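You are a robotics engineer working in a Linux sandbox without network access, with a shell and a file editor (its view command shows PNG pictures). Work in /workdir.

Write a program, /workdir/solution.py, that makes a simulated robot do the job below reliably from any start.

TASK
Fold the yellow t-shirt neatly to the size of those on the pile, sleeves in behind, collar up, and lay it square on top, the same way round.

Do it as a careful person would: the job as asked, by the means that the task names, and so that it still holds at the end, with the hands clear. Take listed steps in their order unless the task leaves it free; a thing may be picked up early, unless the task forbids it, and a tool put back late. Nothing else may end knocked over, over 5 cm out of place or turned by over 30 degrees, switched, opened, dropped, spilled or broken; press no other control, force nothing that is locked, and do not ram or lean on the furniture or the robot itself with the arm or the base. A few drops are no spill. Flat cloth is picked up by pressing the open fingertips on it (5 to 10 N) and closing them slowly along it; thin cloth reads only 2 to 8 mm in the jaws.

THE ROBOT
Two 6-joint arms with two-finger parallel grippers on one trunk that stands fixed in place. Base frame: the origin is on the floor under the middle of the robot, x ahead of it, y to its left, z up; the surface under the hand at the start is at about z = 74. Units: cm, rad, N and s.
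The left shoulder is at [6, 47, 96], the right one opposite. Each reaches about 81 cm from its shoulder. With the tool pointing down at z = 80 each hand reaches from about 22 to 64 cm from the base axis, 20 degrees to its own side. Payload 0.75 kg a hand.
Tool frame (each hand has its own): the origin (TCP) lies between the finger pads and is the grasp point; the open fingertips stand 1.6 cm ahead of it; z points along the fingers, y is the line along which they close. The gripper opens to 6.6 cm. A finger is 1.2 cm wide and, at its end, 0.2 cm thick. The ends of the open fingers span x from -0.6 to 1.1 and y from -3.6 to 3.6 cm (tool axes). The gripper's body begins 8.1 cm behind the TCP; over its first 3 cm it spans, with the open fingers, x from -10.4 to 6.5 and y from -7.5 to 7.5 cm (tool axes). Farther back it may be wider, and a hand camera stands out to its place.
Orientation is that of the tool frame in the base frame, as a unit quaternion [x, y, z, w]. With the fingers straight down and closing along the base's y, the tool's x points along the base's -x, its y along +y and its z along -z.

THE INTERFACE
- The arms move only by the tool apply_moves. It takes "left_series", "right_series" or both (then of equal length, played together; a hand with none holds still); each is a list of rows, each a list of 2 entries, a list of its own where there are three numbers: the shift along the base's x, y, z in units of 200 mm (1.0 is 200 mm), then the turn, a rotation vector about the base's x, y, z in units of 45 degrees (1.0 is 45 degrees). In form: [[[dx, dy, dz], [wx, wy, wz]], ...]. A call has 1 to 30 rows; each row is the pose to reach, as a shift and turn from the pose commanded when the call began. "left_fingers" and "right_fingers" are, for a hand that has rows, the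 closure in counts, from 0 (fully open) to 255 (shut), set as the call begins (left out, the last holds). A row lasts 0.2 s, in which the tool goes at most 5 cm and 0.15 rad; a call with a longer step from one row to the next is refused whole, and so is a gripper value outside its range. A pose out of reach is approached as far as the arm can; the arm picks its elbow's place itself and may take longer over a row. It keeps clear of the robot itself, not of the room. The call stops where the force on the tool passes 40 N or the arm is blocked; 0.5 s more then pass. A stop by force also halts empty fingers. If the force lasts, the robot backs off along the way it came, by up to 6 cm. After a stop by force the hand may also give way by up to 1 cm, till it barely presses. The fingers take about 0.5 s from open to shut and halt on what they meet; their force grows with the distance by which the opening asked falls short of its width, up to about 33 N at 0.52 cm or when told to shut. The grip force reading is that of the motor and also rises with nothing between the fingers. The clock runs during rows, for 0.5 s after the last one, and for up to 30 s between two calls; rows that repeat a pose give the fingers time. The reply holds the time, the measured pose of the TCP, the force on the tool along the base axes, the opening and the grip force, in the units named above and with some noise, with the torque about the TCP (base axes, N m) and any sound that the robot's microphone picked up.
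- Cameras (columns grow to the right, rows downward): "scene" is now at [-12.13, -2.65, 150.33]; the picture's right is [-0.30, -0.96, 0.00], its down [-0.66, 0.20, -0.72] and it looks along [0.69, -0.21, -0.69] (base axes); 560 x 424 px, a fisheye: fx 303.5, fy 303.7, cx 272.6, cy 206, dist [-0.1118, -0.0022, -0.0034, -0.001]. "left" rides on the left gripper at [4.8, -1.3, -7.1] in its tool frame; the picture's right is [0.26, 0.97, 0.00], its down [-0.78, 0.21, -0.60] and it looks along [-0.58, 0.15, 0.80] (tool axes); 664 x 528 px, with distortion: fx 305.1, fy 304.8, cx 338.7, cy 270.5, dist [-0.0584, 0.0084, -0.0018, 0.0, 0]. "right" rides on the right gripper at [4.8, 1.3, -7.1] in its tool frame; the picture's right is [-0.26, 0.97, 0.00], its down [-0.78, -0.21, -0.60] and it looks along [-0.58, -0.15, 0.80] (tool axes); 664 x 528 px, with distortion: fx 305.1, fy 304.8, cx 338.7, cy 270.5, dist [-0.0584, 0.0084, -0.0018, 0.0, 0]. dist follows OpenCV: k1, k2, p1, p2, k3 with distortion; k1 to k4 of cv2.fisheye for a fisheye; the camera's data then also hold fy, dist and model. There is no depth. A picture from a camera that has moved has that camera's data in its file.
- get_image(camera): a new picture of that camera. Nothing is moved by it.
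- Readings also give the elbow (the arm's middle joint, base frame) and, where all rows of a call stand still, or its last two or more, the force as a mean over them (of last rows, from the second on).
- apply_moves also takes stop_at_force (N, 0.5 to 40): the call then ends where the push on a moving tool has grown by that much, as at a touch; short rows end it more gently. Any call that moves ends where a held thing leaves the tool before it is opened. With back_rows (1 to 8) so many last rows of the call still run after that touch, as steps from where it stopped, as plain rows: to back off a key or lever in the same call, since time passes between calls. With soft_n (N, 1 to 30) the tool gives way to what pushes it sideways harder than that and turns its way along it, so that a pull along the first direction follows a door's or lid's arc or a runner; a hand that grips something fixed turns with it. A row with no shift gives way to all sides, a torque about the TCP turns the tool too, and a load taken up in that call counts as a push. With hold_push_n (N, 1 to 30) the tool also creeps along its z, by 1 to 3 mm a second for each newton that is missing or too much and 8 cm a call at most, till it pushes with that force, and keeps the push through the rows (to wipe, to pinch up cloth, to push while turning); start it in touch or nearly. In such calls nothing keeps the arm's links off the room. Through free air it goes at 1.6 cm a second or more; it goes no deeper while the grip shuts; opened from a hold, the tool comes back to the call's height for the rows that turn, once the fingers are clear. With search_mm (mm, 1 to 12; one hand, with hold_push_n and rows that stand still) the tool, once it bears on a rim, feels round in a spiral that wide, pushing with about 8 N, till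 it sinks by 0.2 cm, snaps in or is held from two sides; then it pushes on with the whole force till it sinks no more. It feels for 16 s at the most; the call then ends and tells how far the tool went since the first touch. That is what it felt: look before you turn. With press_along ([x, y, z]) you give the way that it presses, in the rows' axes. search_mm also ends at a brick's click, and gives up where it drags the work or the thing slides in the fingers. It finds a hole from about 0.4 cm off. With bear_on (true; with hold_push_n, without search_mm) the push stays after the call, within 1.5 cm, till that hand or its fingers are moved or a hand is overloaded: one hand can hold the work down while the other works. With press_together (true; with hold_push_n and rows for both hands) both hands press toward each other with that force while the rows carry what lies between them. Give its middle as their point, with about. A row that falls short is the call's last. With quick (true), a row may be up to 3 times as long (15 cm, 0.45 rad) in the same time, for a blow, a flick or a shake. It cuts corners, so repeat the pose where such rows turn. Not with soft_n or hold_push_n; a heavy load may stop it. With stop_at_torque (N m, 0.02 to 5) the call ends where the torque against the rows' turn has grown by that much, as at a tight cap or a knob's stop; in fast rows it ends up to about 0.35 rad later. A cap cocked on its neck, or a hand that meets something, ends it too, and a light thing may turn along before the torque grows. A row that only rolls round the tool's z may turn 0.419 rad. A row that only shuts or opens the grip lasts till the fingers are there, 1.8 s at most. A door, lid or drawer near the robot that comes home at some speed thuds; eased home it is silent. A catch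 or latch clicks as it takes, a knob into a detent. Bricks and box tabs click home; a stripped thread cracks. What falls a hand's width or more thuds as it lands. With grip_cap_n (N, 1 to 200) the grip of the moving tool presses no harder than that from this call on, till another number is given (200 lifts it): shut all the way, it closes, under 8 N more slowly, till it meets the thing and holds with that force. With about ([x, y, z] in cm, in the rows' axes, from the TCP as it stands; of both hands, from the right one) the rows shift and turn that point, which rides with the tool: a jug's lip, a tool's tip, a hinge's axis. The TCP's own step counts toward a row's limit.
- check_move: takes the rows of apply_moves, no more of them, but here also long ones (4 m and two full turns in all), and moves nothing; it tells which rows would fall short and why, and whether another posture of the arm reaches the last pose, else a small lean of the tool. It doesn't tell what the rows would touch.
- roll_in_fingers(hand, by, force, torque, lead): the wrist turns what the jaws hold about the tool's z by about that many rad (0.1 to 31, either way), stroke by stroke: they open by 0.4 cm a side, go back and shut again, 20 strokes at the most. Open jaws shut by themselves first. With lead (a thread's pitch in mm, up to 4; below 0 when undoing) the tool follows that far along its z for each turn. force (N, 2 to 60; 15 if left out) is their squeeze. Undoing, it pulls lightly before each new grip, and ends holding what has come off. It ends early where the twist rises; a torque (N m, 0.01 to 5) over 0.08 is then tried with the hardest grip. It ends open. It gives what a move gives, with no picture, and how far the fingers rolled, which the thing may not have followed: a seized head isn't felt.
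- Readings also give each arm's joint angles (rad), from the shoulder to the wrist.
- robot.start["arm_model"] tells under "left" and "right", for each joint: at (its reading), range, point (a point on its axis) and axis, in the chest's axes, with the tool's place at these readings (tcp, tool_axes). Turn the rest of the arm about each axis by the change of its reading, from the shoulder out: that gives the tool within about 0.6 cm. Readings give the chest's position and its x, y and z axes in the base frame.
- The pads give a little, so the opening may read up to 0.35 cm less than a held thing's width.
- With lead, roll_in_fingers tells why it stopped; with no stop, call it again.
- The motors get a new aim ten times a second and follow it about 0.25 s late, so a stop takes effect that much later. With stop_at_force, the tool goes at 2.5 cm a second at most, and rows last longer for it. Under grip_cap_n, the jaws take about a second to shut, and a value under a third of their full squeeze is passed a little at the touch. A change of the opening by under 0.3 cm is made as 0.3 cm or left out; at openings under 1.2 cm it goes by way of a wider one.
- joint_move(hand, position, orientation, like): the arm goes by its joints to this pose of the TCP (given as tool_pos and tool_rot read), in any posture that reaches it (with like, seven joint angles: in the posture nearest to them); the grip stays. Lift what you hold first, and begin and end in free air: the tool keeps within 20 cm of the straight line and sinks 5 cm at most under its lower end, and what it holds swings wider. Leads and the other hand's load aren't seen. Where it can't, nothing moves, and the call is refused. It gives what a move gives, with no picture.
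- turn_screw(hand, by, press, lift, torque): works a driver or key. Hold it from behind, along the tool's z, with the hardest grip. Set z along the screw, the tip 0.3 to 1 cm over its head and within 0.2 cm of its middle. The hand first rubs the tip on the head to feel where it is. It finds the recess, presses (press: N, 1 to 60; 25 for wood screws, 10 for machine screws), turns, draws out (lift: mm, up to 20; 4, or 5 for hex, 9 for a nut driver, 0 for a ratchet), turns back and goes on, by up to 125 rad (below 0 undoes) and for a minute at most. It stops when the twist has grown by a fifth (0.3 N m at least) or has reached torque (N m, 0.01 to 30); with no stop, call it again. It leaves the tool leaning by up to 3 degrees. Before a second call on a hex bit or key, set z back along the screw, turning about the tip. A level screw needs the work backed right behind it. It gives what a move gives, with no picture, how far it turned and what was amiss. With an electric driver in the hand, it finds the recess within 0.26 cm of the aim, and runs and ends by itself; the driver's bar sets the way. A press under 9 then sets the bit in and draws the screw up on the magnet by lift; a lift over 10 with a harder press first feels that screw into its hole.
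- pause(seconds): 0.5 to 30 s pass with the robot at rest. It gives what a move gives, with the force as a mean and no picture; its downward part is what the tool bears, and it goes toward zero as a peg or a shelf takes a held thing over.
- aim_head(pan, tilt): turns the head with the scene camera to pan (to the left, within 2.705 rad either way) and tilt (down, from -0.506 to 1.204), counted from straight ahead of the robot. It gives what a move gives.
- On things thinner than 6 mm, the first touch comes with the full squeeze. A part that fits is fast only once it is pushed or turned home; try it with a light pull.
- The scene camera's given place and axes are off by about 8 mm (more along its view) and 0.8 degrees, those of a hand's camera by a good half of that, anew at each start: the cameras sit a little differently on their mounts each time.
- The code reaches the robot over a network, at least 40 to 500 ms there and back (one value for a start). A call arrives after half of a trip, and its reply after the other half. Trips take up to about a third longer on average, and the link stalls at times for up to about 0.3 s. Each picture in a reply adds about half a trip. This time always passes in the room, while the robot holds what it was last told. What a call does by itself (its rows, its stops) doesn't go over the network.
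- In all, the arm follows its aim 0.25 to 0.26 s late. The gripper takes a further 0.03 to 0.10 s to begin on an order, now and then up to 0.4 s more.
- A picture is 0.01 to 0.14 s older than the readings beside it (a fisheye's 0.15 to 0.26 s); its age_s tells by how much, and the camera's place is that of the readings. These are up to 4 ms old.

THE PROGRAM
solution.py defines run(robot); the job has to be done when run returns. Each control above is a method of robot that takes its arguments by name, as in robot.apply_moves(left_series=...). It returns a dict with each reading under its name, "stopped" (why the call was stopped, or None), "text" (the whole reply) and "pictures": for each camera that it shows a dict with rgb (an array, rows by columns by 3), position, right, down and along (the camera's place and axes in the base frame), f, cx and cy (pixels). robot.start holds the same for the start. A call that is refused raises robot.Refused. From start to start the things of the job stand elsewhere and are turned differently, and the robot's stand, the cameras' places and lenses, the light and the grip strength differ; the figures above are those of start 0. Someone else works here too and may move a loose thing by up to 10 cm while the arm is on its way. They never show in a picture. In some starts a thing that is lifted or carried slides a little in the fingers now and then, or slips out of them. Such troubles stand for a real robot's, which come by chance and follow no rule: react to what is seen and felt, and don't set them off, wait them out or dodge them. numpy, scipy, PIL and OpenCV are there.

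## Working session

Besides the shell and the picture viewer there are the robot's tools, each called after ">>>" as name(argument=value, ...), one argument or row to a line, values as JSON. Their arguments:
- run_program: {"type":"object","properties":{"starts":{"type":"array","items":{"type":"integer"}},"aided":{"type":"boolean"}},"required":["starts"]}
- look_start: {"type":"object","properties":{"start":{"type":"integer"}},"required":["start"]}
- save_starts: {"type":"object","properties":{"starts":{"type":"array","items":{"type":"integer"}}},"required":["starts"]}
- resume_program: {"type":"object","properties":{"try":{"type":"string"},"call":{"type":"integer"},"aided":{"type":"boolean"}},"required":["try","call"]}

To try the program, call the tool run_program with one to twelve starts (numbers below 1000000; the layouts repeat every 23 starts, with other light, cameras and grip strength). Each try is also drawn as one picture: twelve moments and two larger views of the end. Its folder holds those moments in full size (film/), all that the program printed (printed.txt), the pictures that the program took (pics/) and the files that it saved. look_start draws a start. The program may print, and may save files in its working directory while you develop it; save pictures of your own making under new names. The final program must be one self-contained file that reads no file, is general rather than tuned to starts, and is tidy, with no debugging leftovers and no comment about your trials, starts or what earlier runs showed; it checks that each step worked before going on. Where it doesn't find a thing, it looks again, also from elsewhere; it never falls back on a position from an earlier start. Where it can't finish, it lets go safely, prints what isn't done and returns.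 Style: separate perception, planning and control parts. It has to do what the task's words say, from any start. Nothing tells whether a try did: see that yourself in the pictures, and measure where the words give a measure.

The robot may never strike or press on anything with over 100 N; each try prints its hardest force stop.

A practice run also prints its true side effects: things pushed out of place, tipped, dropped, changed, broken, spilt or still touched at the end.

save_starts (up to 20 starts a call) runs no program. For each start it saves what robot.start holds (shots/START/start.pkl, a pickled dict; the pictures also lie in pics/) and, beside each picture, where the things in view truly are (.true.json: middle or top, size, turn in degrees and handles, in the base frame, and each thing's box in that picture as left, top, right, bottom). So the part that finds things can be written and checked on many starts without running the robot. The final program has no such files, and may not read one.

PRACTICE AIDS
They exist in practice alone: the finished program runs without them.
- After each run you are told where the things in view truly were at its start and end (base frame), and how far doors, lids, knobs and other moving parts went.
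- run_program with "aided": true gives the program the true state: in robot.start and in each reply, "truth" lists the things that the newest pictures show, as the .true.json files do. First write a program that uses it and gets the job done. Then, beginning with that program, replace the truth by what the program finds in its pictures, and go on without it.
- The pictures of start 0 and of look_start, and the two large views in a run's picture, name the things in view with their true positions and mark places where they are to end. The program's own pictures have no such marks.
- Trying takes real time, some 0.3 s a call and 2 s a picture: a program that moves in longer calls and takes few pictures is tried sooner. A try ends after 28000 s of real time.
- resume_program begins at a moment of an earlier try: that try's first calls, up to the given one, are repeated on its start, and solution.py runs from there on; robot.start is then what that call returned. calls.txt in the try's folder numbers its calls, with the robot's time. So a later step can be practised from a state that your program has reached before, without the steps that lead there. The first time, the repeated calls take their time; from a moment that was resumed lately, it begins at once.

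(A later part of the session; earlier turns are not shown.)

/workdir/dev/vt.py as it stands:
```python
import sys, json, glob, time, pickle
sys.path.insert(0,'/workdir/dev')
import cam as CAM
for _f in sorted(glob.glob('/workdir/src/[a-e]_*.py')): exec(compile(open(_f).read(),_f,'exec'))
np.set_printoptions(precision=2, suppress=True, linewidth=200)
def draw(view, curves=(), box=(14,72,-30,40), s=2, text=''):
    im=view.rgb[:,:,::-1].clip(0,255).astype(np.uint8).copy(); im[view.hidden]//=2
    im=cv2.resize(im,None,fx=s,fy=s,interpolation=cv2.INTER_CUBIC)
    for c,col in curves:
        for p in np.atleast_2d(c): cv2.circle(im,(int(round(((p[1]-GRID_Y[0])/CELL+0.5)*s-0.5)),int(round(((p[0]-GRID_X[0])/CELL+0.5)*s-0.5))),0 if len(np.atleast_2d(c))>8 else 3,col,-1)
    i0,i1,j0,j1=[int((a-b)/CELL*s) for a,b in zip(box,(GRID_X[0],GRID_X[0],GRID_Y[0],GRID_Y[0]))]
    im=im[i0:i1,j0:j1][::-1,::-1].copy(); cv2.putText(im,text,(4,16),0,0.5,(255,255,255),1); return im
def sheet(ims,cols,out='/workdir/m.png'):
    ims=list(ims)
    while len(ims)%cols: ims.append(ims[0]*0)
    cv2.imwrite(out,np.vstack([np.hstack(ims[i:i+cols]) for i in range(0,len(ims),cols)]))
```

```bash
cd /workdir; cat src/d_control.py src/e_job.py
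```

```text
# ---------------------------------------------------------------- control

class Arm:
    """An arm's kinematics, its readings and what it was last told."""
    EASY_STRETCH, LONGEST_STRETCH = 57.5, 58.8
    FRICTION_LAG = np.radians([0.2, 1.0, 0.45, 0.3, 0.2, 0.15])

    def __init__(self, name, start):
        model, chest = start['arm_model'][name], np.array(start['chest position'])
        self.name = name
        self.joints = [i for i, axis in enumerate(model['axis']) if np.linalg.norm(axis) > 0.5]
        self.zero = np.array(model['at'])[self.joints]
        self.points = np.array(model['point'])[self.joints] + chest
        self.axes = np.array(model['axis'])[self.joints]
        self.axes /= np.linalg.norm(self.axes, axis=1)[:, None]
        self.tcp, self.tool_axes = np.array(model['tcp']) + chest, Rot.from_matrix(np.array(model['tool_axes']).T).as_matrix()
        self.shoulder, self.hand_length = self.points[1], np.linalg.norm(self.tcp - self.points[4])
        self.offsets, self.lag = np.zeros(6), np.zeros(6)
        self.read(start)
        self.settle(self.pose)

    def read(self, reply):
        self.reply = reply
        angles = np.array(reply[self.name + '_joint angles'])[self.joints]
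        tool = np.array(reply[self.name + '_tool_pos']), Rot.from_quat(reply[self.name + '_tool_rot'])
        self.pose = self.unwound(Pose.of_tool(*self.shifted(*tool, angles, self.offsets)))
        self.angles, self.width = angles + self.offsets, reply[self.name + '_gripper_width']

    def calibrate(self, offsets):
        """From now on take the joints to stand this far from their readings."""
        self.offsets = offsets
        self.read(self.reply)
        self.settle(self.pose)

    def wrist(self, pose):
        return pose.tcp - self.hand_length * pose.along - self.shoulder

    def stretch(self, pose):
        return np.linalg.norm(self.wrist(pose))

    def roll(self, pose):
        return wrap(pose.yaw - bearing(self.wrist(pose)))

    def unwound(self, pose):
        """The pose with its yaw counted so that the wrist passes none of its stops on the way to another."""
        return Pose(pose.p, bearing(self.wrist(pose)) + self.roll(pose), pose.lean)

    def within_reach(self, pose):
        """The pose, leant away from the shoulder as far as the arm's length asks."""
        straight = Pose(pose.p, pose.yaw, Pose.lean_towards(pose.p - self.shoulder))

        def excess(share):
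            return self.stretch(pose.toward(straight, share)) - self.LONGEST_STRETCH

        if excess(0) <= 0:
            return pose
        return straight if excess(1) >= 0 else pose.toward(straight, optimize.brentq(excess, 0, 1, xtol=0.003))

    def forward(self, angles):
        """The TCP, the tool's rotation and their Jacobian."""
        turned, shift, points, axes = np.eye(3), np.zeros(3), [], []
        for turn, axis, point in zip(Rot.from_rotvec(self.axes * (angles - self.zero)[:, None]).as_matrix(), self.axes, self.points):
            points.append(turned @ point + shift)
            axes.append(turned @ axis)
            shift, turned = shift + turned @ (point - turn @ point), turned @ turn
        tcp, axes = turned @ self.tcp + shift, np.array(axes)
        return tcp, Rot.from_matrix(turned @ self.tool_axes), np.vstack([np.cross(axes, tcp - np.array(points)).T, axes.T])

    def inverse(self, pose, angles):
        weight, wanted = np.array([1, 1, 1, 20, 20, 20.]), pose.rotation
        for _ in range(20):
            tcp, rotation, jacobian = self.forward(angles)
            error = np.r_[pose.tcp - tcp, (wanted * rotation.inv()).as_rotvec()] * weight
            if np.abs(error).max() < 0.01:
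                break
            jacobian = jacobian * weight[:, None]
            step = np.linalg.solve(jacobian.T @ jacobian + 0.3 * np.eye(6), jacobian.T @ error)
            angles = angles + step * min(1, 0.4 / np.abs(step).max())
        return angles

    def shifted(self, tcp, rotation, angles, change):
        """Where the tool gets by this change of the joints."""
        (p0, r0, _), (p1, r1, _) = self.forward(angles), self.forward(angles + change)
        return tcp + p1 - p0, r1 * r0.inv() * rotation

    def tip_shifts(self, pose):
        """The fingertips' shift for a radian of each joint."""
        jacobian = self.forward(self.inverse(pose, self.angles))[2]
        return jacobian[:3] + np.cross(jacobian[3:].T, TIP * pose.along).T

    def as_read(self, pose):
        return Pose.of_tool(*self.shifted(pose.tcp, pose.rotation, self.inverse(pose, self.angles), -self.offsets))

    def led(self, pose, angles):
        """The command under which the joints' offsets and friction leave the tool at the pose."""
        return self.shifted(pose.tcp, pose.rotation, angles, self.lag - self.offsets)

    def commands(self, path, pressing):
        angles, commands = self.inverse(self.goal, self.angles), [self.command]
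        for pose in path:
            before, angles = angles, self.inverse(pose, angles)
            if not pressing:
                change = angles - before
                self.lag = self.lag + (self.FRICTION_LAG * np.sign(change) - self.lag) * np.clip(np.abs(change) / np.radians(0.5), 0, 1)
            commands.append(self.led(pose, angles))
        return commands

    def settle(self, goal, pressing=False, stopped=False):
        """Take up where a call has left the arm, so that the next one makes up for its sag."""
        self.goal = goal
        if stopped:
            self.goal, self.lag = self.pose, np.zeros(6)
        elif pressing:
            sink = np.linalg.lstsq(self.forward(self.angles)[2], [0, 0, -0.5, 0, 0, 0], rcond=None)[0]
            self.lag = sink + self.FRICTION_LAG * np.clip(sink / np.radians(0.2), -1, 1)
            self.goal = Pose(self.pose.p, goal.yaw, goal.lean)
        self.command = self.led(self.pose, self.angles)


class Hands:
    """Moves and grips of both arms."""
    HELD = 0.17
    TRAVEL_HEIGHT, PUSH_HEIGHT = 85, 0.85

    def __init__(self, robot):
        self.robot = robot
        self.arms = {h: Arm(h, robot.start) for h in HANDS}

    @staticmethod
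    def pressing(force):
        return dict(hold_push_n=force, press_along=[0, 0, -1])

    def goals(self, hands=HANDS):
        return {h: self.arms[h].goal for h in hands}

    def play(self, paths, opening=None, **options):
        """Follow equally long paths, a row for each pose. Returns why that was cut short, or None."""
        pressing = 'hold_push_n' in options
        paths = {h: [self.arms[h].within_reach(pose) for pose in path] for h, path in paths.items()}
        commands = [self.arms[h].commands(path, pressing) for h, path in paths.items()]
        rows = []
        for before, after in zip(zip(*commands), list(zip(*commands))[1:]):
            steps = [(b[0] - a[0], (b[1] * a[1].inv()).as_rotvec()) for a, b in zip(before, after)]
            parts = 1 + int(max(max(np.linalg.norm(shift) / 4.95, np.linalg.norm(turn) / 0.148) for shift, turn in steps))
            rows += [[(p + shift * i / parts, Rot.from_rotvec(turn * i / parts) * r) for (p, r), (shift, turn) in zip(before, steps)]
                     for i in range(1, parts + 1)]
        if opening is not None:
            options.update({h + '_fingers': int(round(255 * (1 - opening / OPEN))) for h in paths})
        stopped = None
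        while rows and not stopped:
            count = self.rows_in_call(rows, [self.arms[h].command[1] for h in paths])
            for h, series in zip(paths, zip(*rows[:count])):
                p0, r0 = self.arms[h].command
                options[h + '_series'] = [[((p - p0) / 20).tolist(), ((r * r0.inv()).as_rotvec() / (np.pi / 4)).tolist()] for p, r in series]
                self.arms[h].command = series[-1]
            reply, rows = self.robot.apply_moves(**options), rows[count:]
            stopped = reply['stopped'] or next((f'{key}: {value}' for key, value in reply.items() if 'approached as far' in key), None)
        for h, arm in self.arms.items():
            arm.read(reply)
            if h in paths:
                arm.settle(paths[h][-1], pressing, stopped)
        return stopped

    @staticmethod
    def rows_in_call(rows, rotations):
        """As many as a call takes, short of half a turn."""
        for count, row in enumerate(rows[:30]):
            if any((r * r0.inv()).magnitude() > 2.9 for (_, r), r0 in zip(row, rotations)):
                return count
        return 30

    def follow(self, way, **options):
        """Go in straight lines by the way's poses, each with the length of a row; the hands arrive together."""
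        now = self.goals(way[0][0])
        paths = {h: [] for h in now}
        for poses, stride in way:
            poses = {h: self.arms[h].unwound(pose) for h, pose in poses.items()}
            count = 1 + int(max(max(np.linalg.norm(poses[h].tcp - now[h].tcp) / stride,
                                    np.hypot(poses[h].yaw - now[h].yaw, np.linalg.norm(poses[h].lean - now[h].lean)) / 7.7) for h in now))
            for h in now:
                paths[h] += [now[h].toward(poses[h], i / count) for i in range(1, count + 1)]
            now = poses
        return self.play(paths, **options)

    def stay(self, hands, rows, **options):
        return self.play({h: [self.arms[h].goal] * rows for h in hands}, **options)

    def near(self, poses, distance):
        return all(np.linalg.norm(self.arms[h].pose.p - pose.p) < distance for h, pose in poses.items())

    def holding(self, thickness=HELD):
        return all(arm.width >= thickness for arm in self.arms.values())

    def travel(self, poses, opening=None, then=()):
        """Go to the poses over whatever lies on the table; hands that are in each other's way go one at a time."""
        way = [{h: pose.at(max(pose.p[2], self.TRAVEL_HEIGHT)) for h, pose in stage.items()} for stage in (self.goals(poses), poses)]
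        stopped = self.follow([(stage, 4.5) for stage in way] + list(then or [(poses, 4.5)]), opening=opening)
        if stopped and len(poses) > 1 and not then:
            for h in (*poses, *poses):
                if not self.near({h: poses[h]}, 4):
                    stopped = self.travel({h: poses[h]})
        return stopped

    def hover(self, grips, opening):
        """Bring the open fingertips to just over the cloth; tells whether they got there."""
        near = {h: pose.moved(z=0.6 + 0.6 * np.linalg.norm(pose.along[:2])) for h, pose in grips.items()}
        self.travel(grips, opening, [({h: pose.moved(z=3.3) for h, pose in near.items()}, 4.5), (near, 2.2)])
        return self.near(near, 2)

    def spread(self, hands, opening):
        """Open the fingers along the cloth, which flattens what they had gathered, and lift them off it."""
        self.stay(hands, 3, opening=opening, grip_cap_n=200, **self.pressing(3))
        self.follow([({h: pose.moved(z=1.8) for h, pose in self.goals(hands).items()}, 1.5)])

    def pinch(self, fold):
        """Press on the cloth and shut the fingers along it; a hand that misses a layer tries again a little further on."""
        grips, trying, press = dict(fold.grips), HANDS, self.pressing(fold.force)
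        for again in (False, True, True):
            if again:
                self.spread(trying, fold.opening + 0.4)
                grips.update({h: grips[h].moved(fold.further[h]) for h in trying})
                self.follow([({h: grips[h].moved(z=z) for h in trying}, 1.2) for z in (1.8, 0.6)])
            self.play({h: [grips[h].at(self.arms[h].goal.p[2])] * 5 for h in trying}, **press)
            if self.stay(trying, 6, opening=0, grip_cap_n=30, **press):
                self.stay(trying, 5, opening=0)
            trying = [h for h in trying if self.arms[h].width < fold.thickness]
            if not trying:
                break
        return grips

    def carry(self, way):
        stopped = self.follow(way)
        if not self.near(way[-1][0], 3) or not self.holding(self.HELD - 0.05):
            raise Trouble(f'the shirt was not carried all the way ({stopped or "a hand is empty"})')

    def release(self, outward):
        """Open a little and slide off the fold that way."""
        self.stay(HANDS, 1, opening=2.8)
        self.follow([({h: pose.moved(far * outward, z) for h, pose in self.goals().items()}, stride) for far, z, stride in ((2.5, 0, 2.2), (3.5, 7, 4))])

    def shove(self, arm, stroke):
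        """Feel for the table where the stroke begins, follow it just above, and draw back. Returns where the fingers got to."""
        start = stroke[0]
        self.travel({arm.name: start}, OPEN, [({arm.name: start.moved(-unit(start.yaw), 5)}, 4.5), ({arm.name: start}, 2)])
        self.stay([arm.name], 5, **self.pressing(2))
        level = np.clip(arm.pose.p[2], TABLE - 0.5, TABLE + 0.6) + self.PUSH_HEIGHT
        for pose in stroke:
            if self.follow([({arm.name: pose.at(level)}, 1.3)]):
                break
        reached = arm.pose
        self.follow([({arm.name: arm.goal.moved(-far * unit(arm.goal.yaw), z)}, 2.5) for far, z in ((1.5, 0.5), (2.5, 8))])
        return reached


# ---------------------------------------------------------------- the job

class Job:
    PUSHER = 'right'

    def __init__(self, robot):
        self.robot, self.hands = robot, Hands(robot)
        self.arms = self.hands.arms
        self.correction = np.zeros(6)
        self.pile, self.pile_outline, self.pile_level = None, outline_of(FOLDED), TABLE + 3.3

    def camera(self):
        return Camera(self.robot.get_image(camera='scene')['pictures']['scene'], self.correction)

    def look(self, left_yaw, right_yaw):
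        """The camera's picture with both hands out of the way, turned as they are needed next."""
        self.hands.travel(parked({'left': left_yaw, 'right': right_yaw}), 5)
        return self.camera()

    def see_pile(self, camera):
        self.pile = find_pile(TopView(camera, self.pile_level), self.pile_outline, self.pile)
        return self.pile

    def calibrate(self):
        """Find how the head's camera sits and how far the joints are off, from where it shows the fingertips."""
        self.robot.aim_head(pan=0.0, tilt=0.9)
        upright = {h: arm.tip_shifts(Pose([40, SIDE[h] * 20, 82], 0)) for h, arm in self.arms.items()}
        sightings = []
        for poses in tour_for_calibration():
            self.hands.follow([(poses, 4.5), (poses, 4.5)], opening=0)
            camera = self.camera()
            for h, arm in self.arms.items():
                pixel = find_fingertip(camera, arm.pose)
                if pixel is not None:
                    sightings.append((h, camera.picture, arm.pose.p + arm.pose.rotation.apply([0.3, 0, -0.2]), arm.tip_shifts(arm.pose), pixel))
        if len(sightings) < 5:
            raise Trouble('the camera does not show the fingertips')
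        self.correction, offsets = fit_calibration(sightings, upright)
        for h, arm in self.arms.items():
            arm.calibrate(offsets[h])

    def fold(self, yaws, plan):
        """Look, pinch where the plan says unless something has moved meanwhile, try the hold, carry and let go."""
        for tries in range(5):
            camera = self.look(*yaws)
            view = TopView(camera)
            fold = plan(camera, view)
            if not self.hands.hover(fold.grips, fold.opening) or TopView(self.camera()).new_cloth(view) > 15:
                continue
            grips = self.hands.pinch(fold)
            way = fold.way(grips)
            if self.hands.holding() and not self.hands.follow(way[:1]) and self.hands.holding((0.9 if tries < 2 else 0.5) * fold.thickness):
                self.hands.carry(way[1:])
                self.hands.release(fold.outward)
                return fold
            self.hands.follow([({h: pose.moved(z=0.6) for h, pose in grips.items()}, 1.5)])
            self.hands.spread(HANDS, fold.opening)
        raise Trouble('the cloth could not be pinched up')

    def turn_over(self):
        def plan(camera, view):
            shirt = find_shirt(view, range(-180, 180, 6))
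            inside = HALF_WIDTH - TurnOver.ASIDE
            hem = {h: find_hem_corner(view, shirt, SIDE[h], inside, LENGTH).at(0, -SIDE[h] * inside) for h in HANDS}
            if min(point[0] for point in hem.values()) < DrawOut.HEM_AT - 0.6:
                return DrawOut(self.arms, shirt, hem)
            return TurnOver(self.arms, shirt, hem, self.see_pile(camera))

        for _ in range(4):
            fold = self.fold((-90, 90), plan)
            if isinstance(fold, TurnOver):
                return fold.heading
        raise Trouble('the hem could not be drawn into reach')

    def fold_first_side(self, heading):
        def plan(_, view):
            shirt = find_shirt(view, heading + np.arange(-30, 31, 6), (), FACE_UP_LENGTH)
            return FirstSide(self.arms, find_collar(view, shirt), find_hem_corner(view, shirt, 1, HALF_WIDTH - CREASE_AT_HEM, FACE_UP_LENGTH))

        return self.fold((heading - 180, heading), plan).heading

    def fold_second_side(self, heading):
        def plan(_, view):
            shirt = find_shirt(view, heading + np.arange(-30, 31, 6), (1,), FACE_UP_LENGTH)
            return SecondSide(self.arms, shirt, find_hem_corner(view, shirt, -1, HALF_WIDTH - CREASE_AT_HEM, FACE_UP_LENGTH))

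        return self.fold((heading, heading + 150), plan).heading

    def lay_on_pile(self, heading):
        def plan(camera, _):
            return OntoPile(self.arms, find_strip(TopView(camera, TABLE + 1), heading + np.arange(-30, 31, 6)), self.see_pile(camera))

        self.fold((heading - 90, heading + 90), plan)

    def slide_pile(self, goal, slack):
        """Push the pile to the goal, a stretch at a time. How the fingers sat on a side in one push serves the next."""
        arm, sides = self.arms[self.PUSHER], {0: (10.5, 0), 90: (9.7, 0), 180: (9.8, 0), -90: (9.3, 0)}
        for count in range(8):
            if not shortfall(self.pile, goal, slack * (1 + max(0, count - 2) / 4)).any():
                break
            push = plan_push(arm, self.pile, goal, 0.4 * slack, sides)
            if push is None:
                break
            travel, before = push.length if push.length < 7 else min(17, 0.65 * push.length), self.pile
            fingers = self.hands.shove(arm, push.stroke(arm, travel))
            self.pile = push.pile_after(travel)
            ahead = self.see_pile(self.look(self.arms['left'].goal.yaw, arm.goal.yaw)).moved(turn=push.way)
            if np.linalg.norm(ahead.origin - before.origin) > 1.5:
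                sides[push.way] = (np.clip(-ahead.local(fingers.p[:2])[0], 8.5, 11.5), np.clip(wrap(fingers.yaw - ahead.heading), -10, 10))
            else:
                sides[push.way] = (push.depth - 0.8, push.twist)

    def do(self):
        self.calibrate()
        heading = self.fold_second_side(self.fold_first_side(self.turn_over()))
        home = self.see_pile(self.look(heading - 90, self.pile.heading + 90))
        self.slide_pile(Frame((37.5, -17.6), 0), np.array([4.5, 1.8, 12]))
        self.lay_on_pile(heading)
        self.pile_level += 0.7
        self.pile_outline = outline_about(TopView(self.look(-60, self.pile.heading - 90), self.pile_level), self.pile)
        self.slide_pile(home, np.array([1.6, 1.6, 7]))
        self.see_pile(self.look(-60, self.arms['right'].goal.yaw))


def run(robot):
    try:
        Job(robot).do()
    except Trouble as trouble:
        print('Not done:', trouble)
```

```bash
cd /workdir; cat dev/w8.py; echo ------; cat dev/tail.py; echo -----; cat dev/mk2.py; cat dev/st.py; ls runs | tail -15
```

```text
USE_TRUTH = True
def variant(v):
    first, last = ((27.5, 26, -33), (55.5, -2, -45)) if v % 3 == 0 else ((25.7, 26.5, -41), (54.5, -1.5, -45)) if v % 3 == 1 else ((30.5, 24.5, -35), (57.2, -2.8, -46))
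    TurnOver.FIRST, TurnOver.LAST = Frame(first[:2], first[2]), Frame(last[:2], last[2])
    return dict(V=v, TILT_ALLOWED=(0, 12)[v % 2], CREASE_AT_COLLAR=(8.3, 8.0)[v // 6], CREASE_AT_HEM=(6.6, 6.2)[v // 6])
#---
old_close_up = close_up
def close_up(job):
    old_close_up(job)
    if V not in (0, 1, 2): return
    H = job.hands; base = OntoPile(H.arms, Frame((63, 15.5), 11), Frame((40, -10), 0))
    H.travel({h: p.at(92) for h, p in base.way(base.grips)[-1][0].items()}, 2.8)
    for heading in (-20, -10, 0, 10, 20):
        row = []
        for x in (27, 29, 31, 33, 35, 37):
            F = OntoPile(H.arms, Frame((63, 15.5), 11), Frame((x, -18), heading)); series = {}
            for h, pose in F.way(F.grips)[-1][0].items():
                arm = H.arms[h]; p0, r0 = arm.command; series[h + '_series'] = []
                for q in (pose.moved(z=8), pose, pose.moved(2.5 * F.outward), pose.moved(3.5 * F.outward, 7)):
                    p, r = arm.led(q, arm.inverse(q, arm.angles)); series[h + '_series'].append([((p - p0) / 20).tolist(), ((r * r0.inv()).as_rotvec() / (np.pi / 4)).tolist()])
            try: text = job.robot.check_move(**series)['text']
            except Exception as e: text = 'ERR ' + str(e)
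            log('CHECK', heading, x, text[:300].replace('\n', ' '))
------


# ================= development only
import traceback
np.set_printoptions(precision=1, suppress=True, linewidth=200)
STATE = {'clock': 0, 'truth': None, 'pic': -1, 'calls': 0}
def log(*a):
    with open('log.txt', 'a') as f: print(f"[{STATE['clock']:.0f} c{STATE['calls']}]", *a, file=f)

class Proxy:
    def __init__(self, robot): self._r = robot; self.start = robot.start; self.Refused = robot.Refused
    def __getattr__(self, name):
        f = getattr(self._r, name)
        def call(**kw):
            r = f(**kw); STATE['calls'] += 1; STATE['clock'] = r.get('clock', STATE['clock'])
            if name == 'get_image' and r.get('truth'): STATE['truth'] = r['truth']
            return r
        return call

def true_things():
    t = STATE['truth'] or []
    shirt = [x for x in t if x['name'] == 'yellow t-shirt']
    slabs = sorted([x for x in t if x['name'] != 'yellow t-shirt' and 'shirt' in x['name']], key=lambda x: -x['centre'][2])
    return (shirt[0] if shirt else None), slabs

def fs(f): return f'({f.origin[0]:.1f},{f.origin[1]:.1f},{f.heading:.0f})'
def wrapf(owner, name, after):
    f = owner[name] if isinstance(owner, dict) else getattr(owner, name)
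    def g(*a, **k):
        r = f(*a, **k); after(r, *a, **k); return r
    if isinstance(owner, dict): owner[name] = g
    else: setattr(owner, name, g)

def state(hands):
    return ' | '.join(f"{h[0]} {a.pose.p} e{a.pose.p - a.goal.p} y{a.pose.yaw:.0f} l{np.hypot(*a.pose.lean):.0f} w{a.width}" for h, a in hands.arms.items())
def on_shirt(r, *a, **k):
    s, _ = true_things()
    log('shirt', fs(r), *(['neck err', r.moved(-0.7).local(s['neck'][:2]), 'top', s['top_z'], 'hem', r.local(np.array(s['own_corners'])[:2, :2]).ravel()] if s else []))
def on_pile(r, *a, **k):
    _, slabs = true_things()
    log('pile', fs(r), *[f"true {r.offset(Frame(s['centre'][:2], s['yaw'] + 90))}" for s in slabs])
G = globals()
wrapf(G, 'find_shirt', on_shirt); wrapf(G, 'find_pile', on_pile)
def on_collar(r, *a):
    s, _ = true_things(); log('collar', fs(r), *(['neck err', r.moved(-0.7).local(s['neck'][:2])] if s else []))
wrapf(G, 'find_collar', on_collar); wrapf(G, 'find_strip', on_collar)
wrapf(G, 'find_hem_corner', lambda r, v, shirt, *a: log('corner', shirt.local(r.origin)))
wrapf(Hands, 'spread', lambda r, self, hands, *a: log('spread', hands))
wrapf(Hands, 'shove', lambda r, self, arm, stroke: log('shoved', r.p, round(r.yaw), 'aim', stroke[-1].p))
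wrapf(G, 'plan_push', lambda p, *a: log('push', p and f'way {p.way} len {p.length:.1f} drift {p.drift:.0f} turn {p.bend * p.length:.0f} aside {p.aside:.1f} lean {np.hypot(*p.stroke(a[0], 1)[0].lean):.0f} side {np.array(a[-1][p.way])}'))
wrapf(Hands, 'play', lambda r, self, *a, **k: r and log('STOP', r.replace('out of reach, approached as far as the arm can', '')[:150], state(self)))
wrapf(Hands, 'pinch', lambda r, self, *a: log('pinch', state(self)))
wrapf(Hands, 'carry', lambda r, self, *a: log('laid', state(self)))
wrapf(TopView, 'new_cloth', lambda r, *a: r > 2 and log('new cloth', r))


def onplane(cam, uv, z):
    p = cam.picture; K = np.array([[p['f'], 0, p['cx']], [0, p['fy'], p['cy']], [0, 0, 1]])
    n = cv2.fisheye.undistortPoints(np.asarray(uv, float).reshape(-1, 1, 2), K, np.array(p['dist'], float)).reshape(-1, 2)
    d = np.c_[n, np.ones(len(n))] @ cam.axes
    return cam.place + d * ((z - cam.place[2]) / d[:, 2:])

def truth_correction(pic, t):
    cam0 = Camera(pic); v = TopView(cam0); sp = np.array([.8, .8, .8, .014, .014, .014])
    c = np.array(t['own_corners'])[:, :2]; tf = Frame((c[0] + c[1]) / 2, bearing(c[1] - c[0]) - 90).moved(LENGTH)
    o = outline_of(PATTERN); o = o[v.sample(v.hidden, tf.at(*o.T)) < 0.5]; o = o[tf.at(*o.T)[:, 0] > 25]
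    P = np.c_[tf.at(*o.T), np.full(len(o), 74.55)]
    res = lambda x: np.r_[v.sample(v.depth, onplane(cam0, Camera(pic, x * sp).pixel(P), v.z)[:, :2]) / 0.8, x]
    x = np.zeros(6)
    for f in (3, 0.7): x = least_squares(res, x, 0.05, loss='soft_l1', f_scale=f).x
    return x * sp

def on_calibrated(r, job):
    if USE_TRUTH:
        pic = job.look(-90, 90).picture; s, _ = true_things()
        if s:
            x = truth_correction(pic, s); P = np.array([[30, 10, 74.5], [55, 10, 74.5], [37, -17, 74.5], [45, -45, 74.5]])
            d = onplane(Camera(pic, job.correction), Camera(pic, x).pixel(P), 74.5) - P
            log('calibration error', d[:, :2].ravel(), 'raw', (onplane(Camera(pic), Camera(pic, x).pixel(P), 74.5) - P)[:, :2].ravel())
            np.save('corr_true.npy', x)
            
    np.save('corr.npy', job.correction)
wrapf(Job, 'calibrate', on_calibrated)
wrapf(G, 'fit_calibration', lambda r, s, u: log('calibrated', len(s), r[0] * [1, 1, 1, 57, 57, 57], *[np.degrees(o) for o in r[1].values()]))
def on_outline(r, view, frame):
    s, slabs = true_things(); log('outline', r.min(0), r.max(0))
    if s:
        top = Frame(slabs[0]['centre'][:2], slabs[0]['yaw'] + 90)
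        log('packet neck', top.local(s['neck'][:2]), 'centre', top.local(s['centre'][:2]), 'corners', top.local(np.array(s['corners'])[:, :2]).ravel(), 'hem', top.local(np.array(s['own_corners'])[:2, :2]).ravel(), 'top', s['top_z'], 'pile moved', frame.offset(top))
wrapf(G, 'outline_about', on_outline)

def close_up(job):
    hands, p = job.hands, job.pile
    hands.travel({'right': Pose(xyz(p.at(1), 101), p.heading, -20 * p.u)}, OPEN)
    pic = job.robot.get_image(camera='right')['pictures']['right']; arm = hands.arms['right']; r = arm.reply
    import pickle
    pickle.dump(dict(pic=pic, read=(r['right_tool_pos'], r['right_tool_rot']), true=(arm.pose.tcp, arm.pose.rotation.as_quat()), things=true_things(), pile=(*p.origin, p.heading)), open('close.pkl', 'wb'))

def run(robot):
    pan = robot.start['head pan, tilt']
    v = min(KEYS, key=lambda e: abs(e[0] - pan[0]) + abs(e[1] - pan[1]))[2]
    G.update(variant(v)); log('variant', v, variant(v))
    job = Job(Proxy(robot))
    try:
        job.do()
        s, slabs = true_things()
        if s:
            top = Frame(slabs[0]['centre'][:2], slabs[0]['yaw'] + 90)
            log('END neck', top.local(s['neck'][:2]), 'centre', top.local(s['centre'][:2]), 'corners', top.local(np.array(s['corners'])[:, :2]).ravel(), 'top', s['top_z'])
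        close_up(job)
    except Exception:
        log('Traceback', traceback.format_exc()[-200:] if 'Trouble' in traceback.format_exc() else traceback.format_exc()[-700:])
-----
"""mk2.py variant.py start... : builds solution.py from src + development tail"""
import sys, pickle, glob
tab=[(*pickle.load(open(f'/workdir/shots/{s}/start.pkl','rb'))['head pan, tilt'],i) for i,s in enumerate(sys.argv[2:])]
src=''.join(open(f).read() for f in sorted(glob.glob('/workdir/src/[a-e]_*.py')))
open('/workdir/solution.py','w').write(src+open('/workdir/dev/tail.py').read()+f'\nKEYS={tab}\n'+open(sys.argv[1]).read())
print(len({t[:2] for t in tab}),'distinct keys')
"""st.py run stage cols box scale : top views at the look that precedes a 'shirt' log line (stage index, -1 last)"""
from vt import *
import re,os
def stage_pics(d):
    out=[]
    for l in open(d+'/log.txt'):
        m=re.match(r'\[\d+ c(\d+)\] (\w+)',l)
        if m: out.append((int(m[1]),m[2],l))
    return out
def pic_at(d,c):
    fs=sorted(glob.glob(d+'/pics/*.png'),key=lambda f:int(os.path.basename(f).split('_')[0]))[3:]
    return fs[sum('get_image' in l for l in open(d+'/calls.txt').readlines()[:c])-1]
def after_lay(d,k):
    """the first look after the k-th carry (1-based)"""
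    L=stage_pics(d); idx=[i for i,x in enumerate(L) if x[1]=='laid']
    if len(idx)<k: return None
    nxt=[x for x in L[idx[k-1]:] if x[1] in('shirt','pile','outline','Traceback')]
    return pic_at(d,nxt[0][0]) if nxt else None
def view_of(d,f,z=TABLE+0.4): return TopView(Camera(CAM.load(f),np.load(d+'/corr.npy')),z)
def dirs(run): return sorted(glob.glob(f'/workdir/runs/{run}_start*'),key=lambda d:int(d.split('start')[1]))
BOX={1:(16,72,-18,46),2:(16,66,-14,30),3:(16,66,-2,30),4:(18,52,-34,0)}
if __name__=='__main__':
    ims=[]; run,cols,s=sys.argv[1],int(sys.argv[2]),float(sys.argv[3]); ks=list(map(int,sys.argv[4:]))
    for k in ks:
      for d in dirs(run):
        f=after_lay(d,k)
        if f: ims.append(draw(view_of(d,f,TABLE+(4.5 if k==4 else 0.4)),box=BOX[min(ks)],s=s,text=d.split('start')[1]))
    sheet(ims,cols)
027_start6
027_start67
027_start9
028_start1
028_start11
028_start14
028_start21
028_start22
028_start44
028_start5
028_start67
028_start7
028_start8
028_start9
028_start90
```

```bash
cd /workdir; for s in 21 44 67 1 9 11 7 8 90 22 14 5; do echo "=== $s"; grep -v CHECK runs/028_start$s/log.txt | grep -E "pinch|spread|packet|END|Not|stop" | cut -c1-200; done
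```

```text
=== 21
[22 c17] pinch l [26.4 17.  74. ] e[0. 0. 0.] y-90 l0 w0.23 | r [26.4 -8.6 74.2] e[0. 0. 0.] y90 l1 w0.32
[52 c30] spread ['left', 'right']
[56 c33] pinch l [28.3 11.9 74. ] e[0. 0. 0.] y-37 l8 w0.35 | r [51.1 -4.4 74.3] e[0. 0. 0.] y164 l26 w0.41
[89 c45] pinch l [59.2  9.2 74.4] e[0. 0. 0.] y8 l33 w0.53 | r [28.5  7.3 74.2] e[0. 0. 0.] y188 l6 w0.39
[134 c74] pinch l [42.2 17.5 74.6] e[0. 0. 0.] y-79 l36 w0.83 | r [43.4  8.3 75. ] e[0. 0. 0.] y96 l37 w0.71
[153 c82] packet neck [10.3  0.3] centre [-0.5  0.9] corners [  6.9  10.  -10.    8.6  -8.7  -6.9   8.9 -10.1] hem [ 4.2  7.6  6.3 -4.5] top 82.5 pile moved [-0.2 -0.3  0.1]
[180 c101] END neck [10.4  0.3] centre [-0.4  0.9] corners [  8.5   8.6  -9.9   8.6  -8.7  -7.    9.  -10.1] top 82.4
=== 44
[30 c17] pinch l [26.1 17.2 74. ] e[0. 0. 0.] y-90 l0 w0.22 | r [26.3 -8.7 74.1] e[0. 0. 0.] y90 l1 w0.31
[65 c30] spread ['right']
[71 c33] pinch l [25.3 13.6 74. ] e[ 0. -0.  0.] y-39 l2 w0.4 | r [48.7 -4.7 74.3] e[0. 0. 0.] y141 l9 w0.31
[108 c45] pinch l [58.7  8.  74.5] e[0. 0. 0.] y11 l37 w0.43 | r [27.7  4.7 74.2] e[0. 0. 0.] y191 l6 w0.31
[165 c74] pinch l [41.7 15.9 74.7] e[0. 0. 0.] y-79 l35 w0.5 | r [43.1  6.7 75. ] e[0. 0. 0.] y101 l35 w0.71
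[187 c82] packet neck [9.6 0.3] centre [-0.6  0.1] corners [ 7.4 10.5 -9.2  8.  -8.9 -7.8  8.8 -8.9] hem [ 5.5  3.   5.3 -3.2] top 81.4 pile moved [ 0.2 -0.3  0.4]
[222 c101] END neck [ 9.6 -0.6] centre [-0.7 -0.8] corners [-9.3  7.3 -9.1 -8.6  8.6 -9.8  8.2  8.8] top 81.4
=== 67
[30 c17] pinch l [26.8 16.8 74.1] e[0. 0. 0.] y-90 l0 w0.26 | r [26.5 -8.9 74.4] e[0. 0. 0.] y90 l0 w0.44
[64 c30] spread ['right']
[70 c33] pinch l [30.4 13.2 74.2] e[ 0.  -0.1  0. ] y-40 l9 w0.46 | r [53.1 -5.6 74.6] e[0. 0. 0.] y165 l28 w0.64
[107 c45] pinch l [59.9  8.5 74.5] e[0. 0. 0.] y5 l33 w0.4 | r [32.8  2.2 74.5] e[0. 0. 0.] y194 l7 w0.48
[132 c57] STOP stopped in row 3 (right hand): the force on the tool passed its limit at 40 N (the readings are from after the stop); the commanded pose is now the me l [ 38.5  39.7 104.1] e[ 0.5 -0.3 
[168 c77] spread ['left']
[177 c82] spread ['left']
[183 c85] pinch l [42.1 18.1 74.6] e[0. 0. 0.] y-84 l35 w0.54 | r [43.2  7.6 75.2] e[ 0.1  0.1 -0. ] y97 l35 w0.6
[189 c89] spread ('left', 'right')
[207 c97] spread ['left', 'right']
[217 c102] spread ['left']
[222 c105] pinch l [47.1 18.5 74.7] e[0. 0. 0.] y-84 l35 w0.62 | r [48.1  7.7 75.3] e[0. 0. 0.] y88 l43 w0.48
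[244 c113] packet neck [4.2 0.6] centre [-1.6 -0.7] corners [ -9.    8.2  -8.9  -7.5   7.6 -11.4   9.6   5.4] hem [10.2  4.6  8.3 -9.7] top 82.7 pile moved [-0.2 -0.2  0.4]
[279 c132] END neck [ 4.1 -0.3] centre [-1.6 -1.7] corners [-9.3  7.1 -8.8 -8.6 10.5 -8.3  9.6  5. ] top 82.7
=== 1
[27 c17] pinch l [30.7  5.4 74.2] e[0. 0. 0.] y-90 l0 w0.36 | r [ 30.7 -17.3  74.1] e[0. 0. 0.] y90 l1 w0.73
[45 c27] pinch l [26.8  6.1 74.2] e[0. 0. 0.] y-90 l0 w0.25 | r [ 27.  -18.9  74.1] e[0. 0. 0.] y89 l0 w0.25
[75 c38] pinch l [27.1 14.1 74.3] e[0. 0. 0.] y-40 l9 w0.48 | r [50.5 -5.6 74.1] e[0. 0. 0.] y140 l10 w0.34
[112 c51] pinch l [58.9  8.2 74.7] e[0. 0. 0.] y13 l38 w0.53 | r [28.2  4.  74.1] e[0. 0. 0.] y192 l7 w0.53
[152 c73] STOP stopped in row 3 (right hand): the force on the tool passed its limit at 40 N (the readings are from after the stop); the commanded pose is now the me l [ 37.7  40.2 102.2] e[-0.3  0.2 
[182 c91] pinch l [41.8 16.  74.9] e[0. 0. 0.] y-79 l35 w0.56 | r [43.6  7.  74.7] e[0. 0. 0.] y101 l36 w0.81
[204 c99] packet neck [10.2  1.5] centre [-0.4 -0.3] corners [  8.3  10.6  -9.2   7.3 -10.1  -7.1   9.6  -7.5] hem [ 7.4  4.4  4.3 -6.6] top 81.6 pile moved [-0.1  0.1 -0. ]
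[252 c128] END neck [10.3  0.8] centre [-0.3 -0.8] corners [  8.5  10.1  -9.2   6.9 -10.2  -7.5   9.5  -8.2] top 81.6
=== 9
[26 c17] pinch l [26.4 17.3 74.1] e[0. 0. 0.] y-90 l0 w0.24 | r [25.9 -8.7 74.1] e[0. 0. 0.] y90 l0 w0.24
[59 c30] spread ['right']
[64 c33] pinch l [26.2 14.8 74.2] e[-0.  0. -0.] y-40 l9 w0.36 | r [49.1 -3.2 74.4] e[0. 0. 0.] y161 l28 w0.32
[99 c45] pinch l [59.3  8.8 74.6] e[0. 0. 0.] y9 l35 w0.48 | r [28.7  3.9 74.2] e[0. 0. 0.] y193 l6 w0.36
[122 c56] STOP stopped in row 4 (right hand): the force on the tool passed its limit at 40 N (the readings are from after the stop); the commanded pose is now the me l [ 38.2  39.7 104.3] e[ 0.2 -0.3 
[191 c95] pinch l [41.8 15.9 74.8] e[0. 0. 0.] y-80 l35 w0.56 | r [43.5  6.6 74.7] e[0. 0. 0.] y100 l36 w0.72
[212 c103] packet neck [10.3  2. ] centre [-0.2  0.1] corners [-9.4  7.7 -9.6 -6.8  9.5 -9.1  8.2 10.2] hem [ 7.3  4.5  4.7 -6.4] top 81.9 pile moved [ 0.4 -0.4  0.8]
[259 c130] END neck [10.4  1.8] centre [-0.  -0.1] corners [-9.4  7.4 -9.5 -7.1  9.8 -9.3  8.2  9.9] top 82.0
=== 11
[24 c17] pinch l [30.9 25.8 74.2] e[0. 0. 0.] y-92 l1 w0.65 | r [30.2  3.  74.4] e[0. 0. 0.] y88 l0 w0.74
[40 c27] pinch l [26.4 27.2 74.2] e[0. 0. 0.] y-93 l0 w0.25 | r [26.4  1.8 74.4] e[0. 0. 0.] y87 l0 w0.25
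[69 c40] spread ['right']
[74 c43] pinch l [28.1 15.4 74.3] e[ 0.  -0.1  0. ] y-41 l9 w0.37 | r [51.1 -4.5 74.6] e[0. 0. 0.] y139 l12 w0.31
[107 c56] pinch l [58.4  7.9 74.6] e[0. 0. 0.] y6 l32 w0.37 | r [27.5  5.  74.4] e[0. 0. 0.] y191 l6 w0.5
[211 c117] pinch l [41.7 16.  74.9] e[0. 0. 0.] y-81 l35 w0.65 | r [43.   6.9 75. ] e[0. 0. 0.] y99 l36 w0.53
[231 c125] packet neck [10.2 -1.1] centre [ 0.  -0.3] corners [ -8.4   7.7  -9.3  -7.6   8.9 -10.4   9.1   8.7] hem [ 7.1  5.9  6.1 -3.5] top 81.4 pile moved [-0.2 -0.  -0.5]
[298 c164] END neck [10.1 -1.7] centre [-0.1 -0.8] corners [  9.    8.3  -8.7   7.1  -9.5  -8.1   8.5 -11. ] top 81.4
=== 7
[24 c17] pinch l [31.2 10.3 74. ] e[0. 0. 0.] y-89 l0 w0.42 | r [ 31.3 -12.4  74.1] e[0. 0. 0.] y90 l1 w0.62
[41 c27] pinch l [28. 10. 74.] e[0. 0. 0.] y-91 l0 w0.18 | r [ 27.  -13.7  74.1] e[0. 0. 0.] y89 l0 w0.23
[69 c38] pinch l [28.6 17.  74.2] e[0. 0. 0.] y-43 l8 w0.34 | r [51.7 -3.8 74.2] e[0. 0. 0.] y162 l36 w0.42
[105 c51] pinch l [57.6  8.7 74.4] e[0. 0. 0.] y10 l28 w0.42 | r [26.8  6.  74. ] e[0. 0. 0.] y190 l6 w0.42
[243 c125] pinch l [41.  16.9 74.8] e[0. 0. 0.] y-82 l35 w0.83 | r [42.   7.7 74.5] e[0. 0. 0.] y98 l35 w0.47
[263 c133] packet neck [10.2  0.8] centre [-0.1  0.5] corners [-9.   6.8 -9.8 -5.4  9.1 -8.6  8.8  9.8] hem [ 7.5  2.6  5.1 -1.3] top 81.7 pile moved [-0.4 -0.1  0.9]
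[321 c164] END neck [9.8 0.7] centre [-0.5  0.3] corners [ 7.7 10.5 -9.5  6.7 -9.5 -6.3  8.8 -8.9] top 81.7
=== 8
[24 c17] pinch l [30.7 25.9 74.3] e[0. 0. 0.] y-90 l0 w0.23 | r [31.2 -0.4 74.5] e[0. 0. 0.] y90 l0 w0.27
[50 c28] pinch l [25.2 13.5 74.4] e[0. 0. 0.] y-37 l2 w0.35 | r [50.9 -5.6 74.7] e[0. 0. 0.] y144 l10 w0.31
[84 c41] pinch l [58.9  8.8 75.1] e[0. 0. 0.] y9 l34 w0.47 | r [28.5  3.1 74.6] e[0. 0. 0.] y195 l6 w0.51
[239 c129] pinch l [40.8 15.4 75.1] e[0. 0. 0.] y-73 l35 w0.62 | r [43.6  6.2 75.5] e[0. 0. 0.] y102 l35 w0.62
[260 c137] packet neck [10.5  1.9] centre [ 1.2 -0.1] corners [ 9.1 10.9 -6.9  7.6 -8.2 -7.  11.2 -7.9] hem [ 8.1 -0.1  5.5 -6.2] top 81.8 pile moved [-2.6  0.8  7.8]
[334 c182] END neck [10.7  3.3] centre [0.3 0.4] corners [ 9.7  9.6 -7.9  8.5 -9.8 -6.6 10.4 -7.9] top 81.6
=== 90
[25 c17] pinch l [26.4 17.3 74. ] e[0. 0. 0.] y-90 l0 w0.23 | r [26.4 -8.7 74.1] e[0. 0. 0.] y89 l0 w0.3
[55 c30] spread ['left', 'right']
[63 c35] spread ['right']
[68 c38] pinch l [30.9 13.1 74. ] e[ 0.  -0.1 -0. ] y-40 l8 w0.35 | r [51.6 -3.6 74.3] e[0. 0. 0.] y165 l30 w0.28
[102 c51] pinch l [59.   8.7 74.3] e[0. 0. 0.] y9 l32 w0.37 | r [29.5  7.7 74.2] e[0. 0. 0.] y189 l10 w0.35
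[151 c80] pinch l [41.8 18.2 74.5] e[0. 0. 0.] y-86 l35 w0.65 | r [42.1  9.  74.9] e[0. 0. 0.] y94 l35 w0.8
[156 c84] spread ('left', 'right')
[168 c90] pinch l [40.1 18.2 74.5] e[0. 0. 0.] y-87 l35 w0.71 | r [40.4  8.9 74.9] e[0. 0. 0.] y94 l35 w0.78
[189 c98] packet neck [10.3 -0.3] centre [-1.7  0.4] corners [  8.1  10.2  -9.7   8.9 -10.7  -6.8   9.5  -9. ] hem [ 1.   9.5  0.2 -1.2] top 83.1 pile moved [ 0.2 -0.3  0.1]
[219 c117] END neck [10.4 -1.1] centre [-1.9 -0.5] corners [-10.1   8.1 -10.8  -7.8   8.7 -10.5   8.    9.2] top 83.1
=== 22
[28 c17] pinch l [31.1  2.2 74. ] e[0. 0. 0.] y-90 l0 w0.23 | r [ 31.1 -24.   74.2] e[0. 0. 0.] y89 l0 w0.23
[62 c30] spread ['right']
[68 c33] pinch l [27.6 15.6 74.1] e[ 0. -0.  0.] y-44 l8 w0.39 | r [49.3 -4.8 74.4] e[0. 0. 0.] y136 l9 w0.35
[103 c45] pinch l [57.5  9.  74.4] e[0. 0. 0.] y9 l28 w0.51 | r [26.3  6.6 74.2] e[0. 0. 0.] y189 l6 w0.39
[179 c86] pinch l [41.2 17.7 74.8] e[0. 0. 0.] y-84 l35 w0.7 | r [41.9  8.4 75. ] e[0. 0. 0.] y96 l35 w0.55
[200 c94] packet neck [9.9 2.3] centre [-0.7  0.2] corners [  6.2  11.9 -10.    7.   -9.8  -7.5   9.7  -8.2] hem [ 6.2  1.5  5.2 -4.2] top 81.3 pile moved [0.2 0.1 0.7]
[253 c125] END neck [9.7 0.8] centre [-1. -1.] corners [  6.2  10.7 -10.2   5.9 -10.2  -8.8   9.5  -9.7] top 81.3
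=== 14
[23 c17] pinch l [33.5 12.8 74.2] e[0. 0. 0.] y-89 l1 w0.32 | r [34.1 -9.9 74.1] e[0. 0. 0.] y91 l0 w0.4
[37 c27] pinch l [27.6 14.1 74.2] e[0. 0. 0.] y-88 l0 w0.29 | r [ 28.  -11.4  74. ] e[0. 0. 0.] y91 l1 w0.29
[65 c38] pinch l [28.2 15.1 74.3] e[0. 0. 0.] y-42 l8 w0.61 | r [51.4 -5.1 74.1] e[0. 0. 0.] y163 l24 w0.47
[99 c51] pinch l [59.   9.  74.7] e[0. 0. 0.] y9 l32 w0.5 | r [28.3  5.3 74. ] e[0. 0. 0.] y194 l7 w0.47
[150 c84] spread ['right']
[155 c87] pinch l [42.2 16.4 74.8] e[ 0.1 -0.1 -0. ] y-80 l35 w0.54 | r [44.5  6.8 74.7] e[0. 0. 0.] y100 l38 w0.47
[175 c95] packet neck [10.4 -0.2] centre [-0.2 -0.5] corners [ -9.    6.8  -9.8  -6.1   8.8 -10.2   9.7   8.2] hem [ 4.6  1.4  3.8 -4.6] top 81.9 pile moved [-0.1 -0.3  0.6]
[205 c116] END neck [10.4 -0.9] centre [-0.3 -1.2] corners [ -9.1   6.1  -9.9  -6.9   8.7 -10.7   9.8   7.7] top 81.9
=== 5
[29 c17] pinch l [26.3 22.3 74.2] e[0. 0. 0.] y-90 l0 w0.31 | r [26.4 -4.1 74.1] e[0. 0. 0.] y90 l0 w0.31
[61 c30] spread ['right']
[69 c35] spread ['right']
[75 c38] pinch l [30.7 15.2 74.4] e[ 0.  -0.1 -0. ] y-43 l8 w0.31 | r [52.1 -3.8 74.3] e[0. 0. 0.] y147 l17 w0.24
[80 c42] spread ('left', 'right')
[93 c48] pinch l [30.4 13.7 74.4] e[0. 0. 0.] y-41 l8 w0.31 | r [52.9 -6.4 74.2] e[0. 0. 0.] y139 l14 w0.31
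[132 c61] pinch l [59.2 10.3 74.7] e[0. 0. 0.] y14 l34 w0.37 | r [28.3  6.4 74.1] e[0. 0. 0.] y194 l6 w0.37
[213 c102] pinch l [43.1 18.  74.9] e[0. 0. 0.] y-80 l35 w0.51 | r [44.9  8.7 74.9] e[0. 0. 0.] y95 l44 w0.48
[235 c110] packet neck [9.9 1. ] centre [-0.8  0.5] corners [ 6.4 10.6 -8.8  8.7 -8.6 -8.5  9.  -8.3] hem [ 7.1  2.8  6.3 -7.1] top 81.6 pile moved [-0.4 -0.3  0.6]
[309 c149] END neck [10.1  1.4] centre [-0.7  0.6] corners [ 5.5 11.5 -9.2  8.4 -8.6 -8.7  9.3 -7.9] top 81.5
```

```bash
cd /workdir/dev; python st.py 028 6 1.2 4; ls ../runs/028_start21 ../runs/028_start21/pics | head -70; cat vt.py
```

```text
../runs/028_start21:
calls.txt
close.pkl
corr.npy
corr_true.npy
film
film.png
log.txt
pics
printed.txt
solution.py

../runs/028_start21/pics:
000_left.json
000_left.png
000_right.json
000_right.png
000_scene.json
000_scene.png
003_scene.json
003_scene.png
005_scene.json
005_scene.png
007_scene.json
007_scene.png
009_scene.json
009_scene.png
011_scene.json
011_scene.png
013_scene.json
013_scene.png
015_scene.json
015_scene.png
027_scene.json
027_scene.png
029_scene.json
029_scene.png
049_scene.json
049_scene.png
051_scene.json
051_scene.png
061_scene.json
061_scene.png
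072_scene.json
072_scene.png
081_scene.json
081_scene.png
083_scene.json
083_scene.png
085_scene.json
085_scene.png
097_scene.json
097_scene.png
107_scene.json
107_scene.png
116_scene.json
116_scene.png
118_scene.json
118_scene.png
120_right.json
120_right.png
import sys, json, glob, time, pickle
sys.path.insert(0,'/workdir/dev')
import cam as CAM
for _f in sorted(glob.glob('/workdir/src/[a-e]_*.py')): exec(compile(open(_f).read(),_f,'exec'))
np.set_printoptions(precision=2, suppress=True, linewidth=200)
def draw(view, curves=(), box=(14,72,-30,40), s=2, text=''):
    im=view.rgb[:,:,::-1].clip(0,255).astype(np.uint8).copy(); im[view.hidden]//=2
    im=cv2.resize(im,None,fx=s,fy=s,interpolation=cv2.INTER_CUBIC)
    for c,col in curves:
        for p in np.atleast_2d(c): cv2.circle(im,(int(round(((p[1]-GRID_Y[0])/CELL+0.5)*s-0.5)),int(round(((p[0]-GRID_X[0])/CELL+0.5)*s-0.5))),0 if len(np.atleast_2d(c))>8 else 3,col,-1)
    i0,i1,j0,j1=[int((a-b)/CELL*s) for a,b in zip(box,(GRID_X[0],GRID_X[0],GRID_Y[0],GRID_Y[0]))]
    im=im[i0:i1,j0:j1][::-1,::-1].copy(); cv2.putText(im,text,(4,16),0,0.5,(255,255,255),1); return im
def sheet(ims,cols,out='/workdir/m.png'):
    ims=list(ims)
    while len(ims)%cols: ims.append(ims[0]*0)
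    cv2.imwrite(out,np.vstack([np.hstack(ims[i:i+cols]) for i in range(0,len(ims),cols)]))
```

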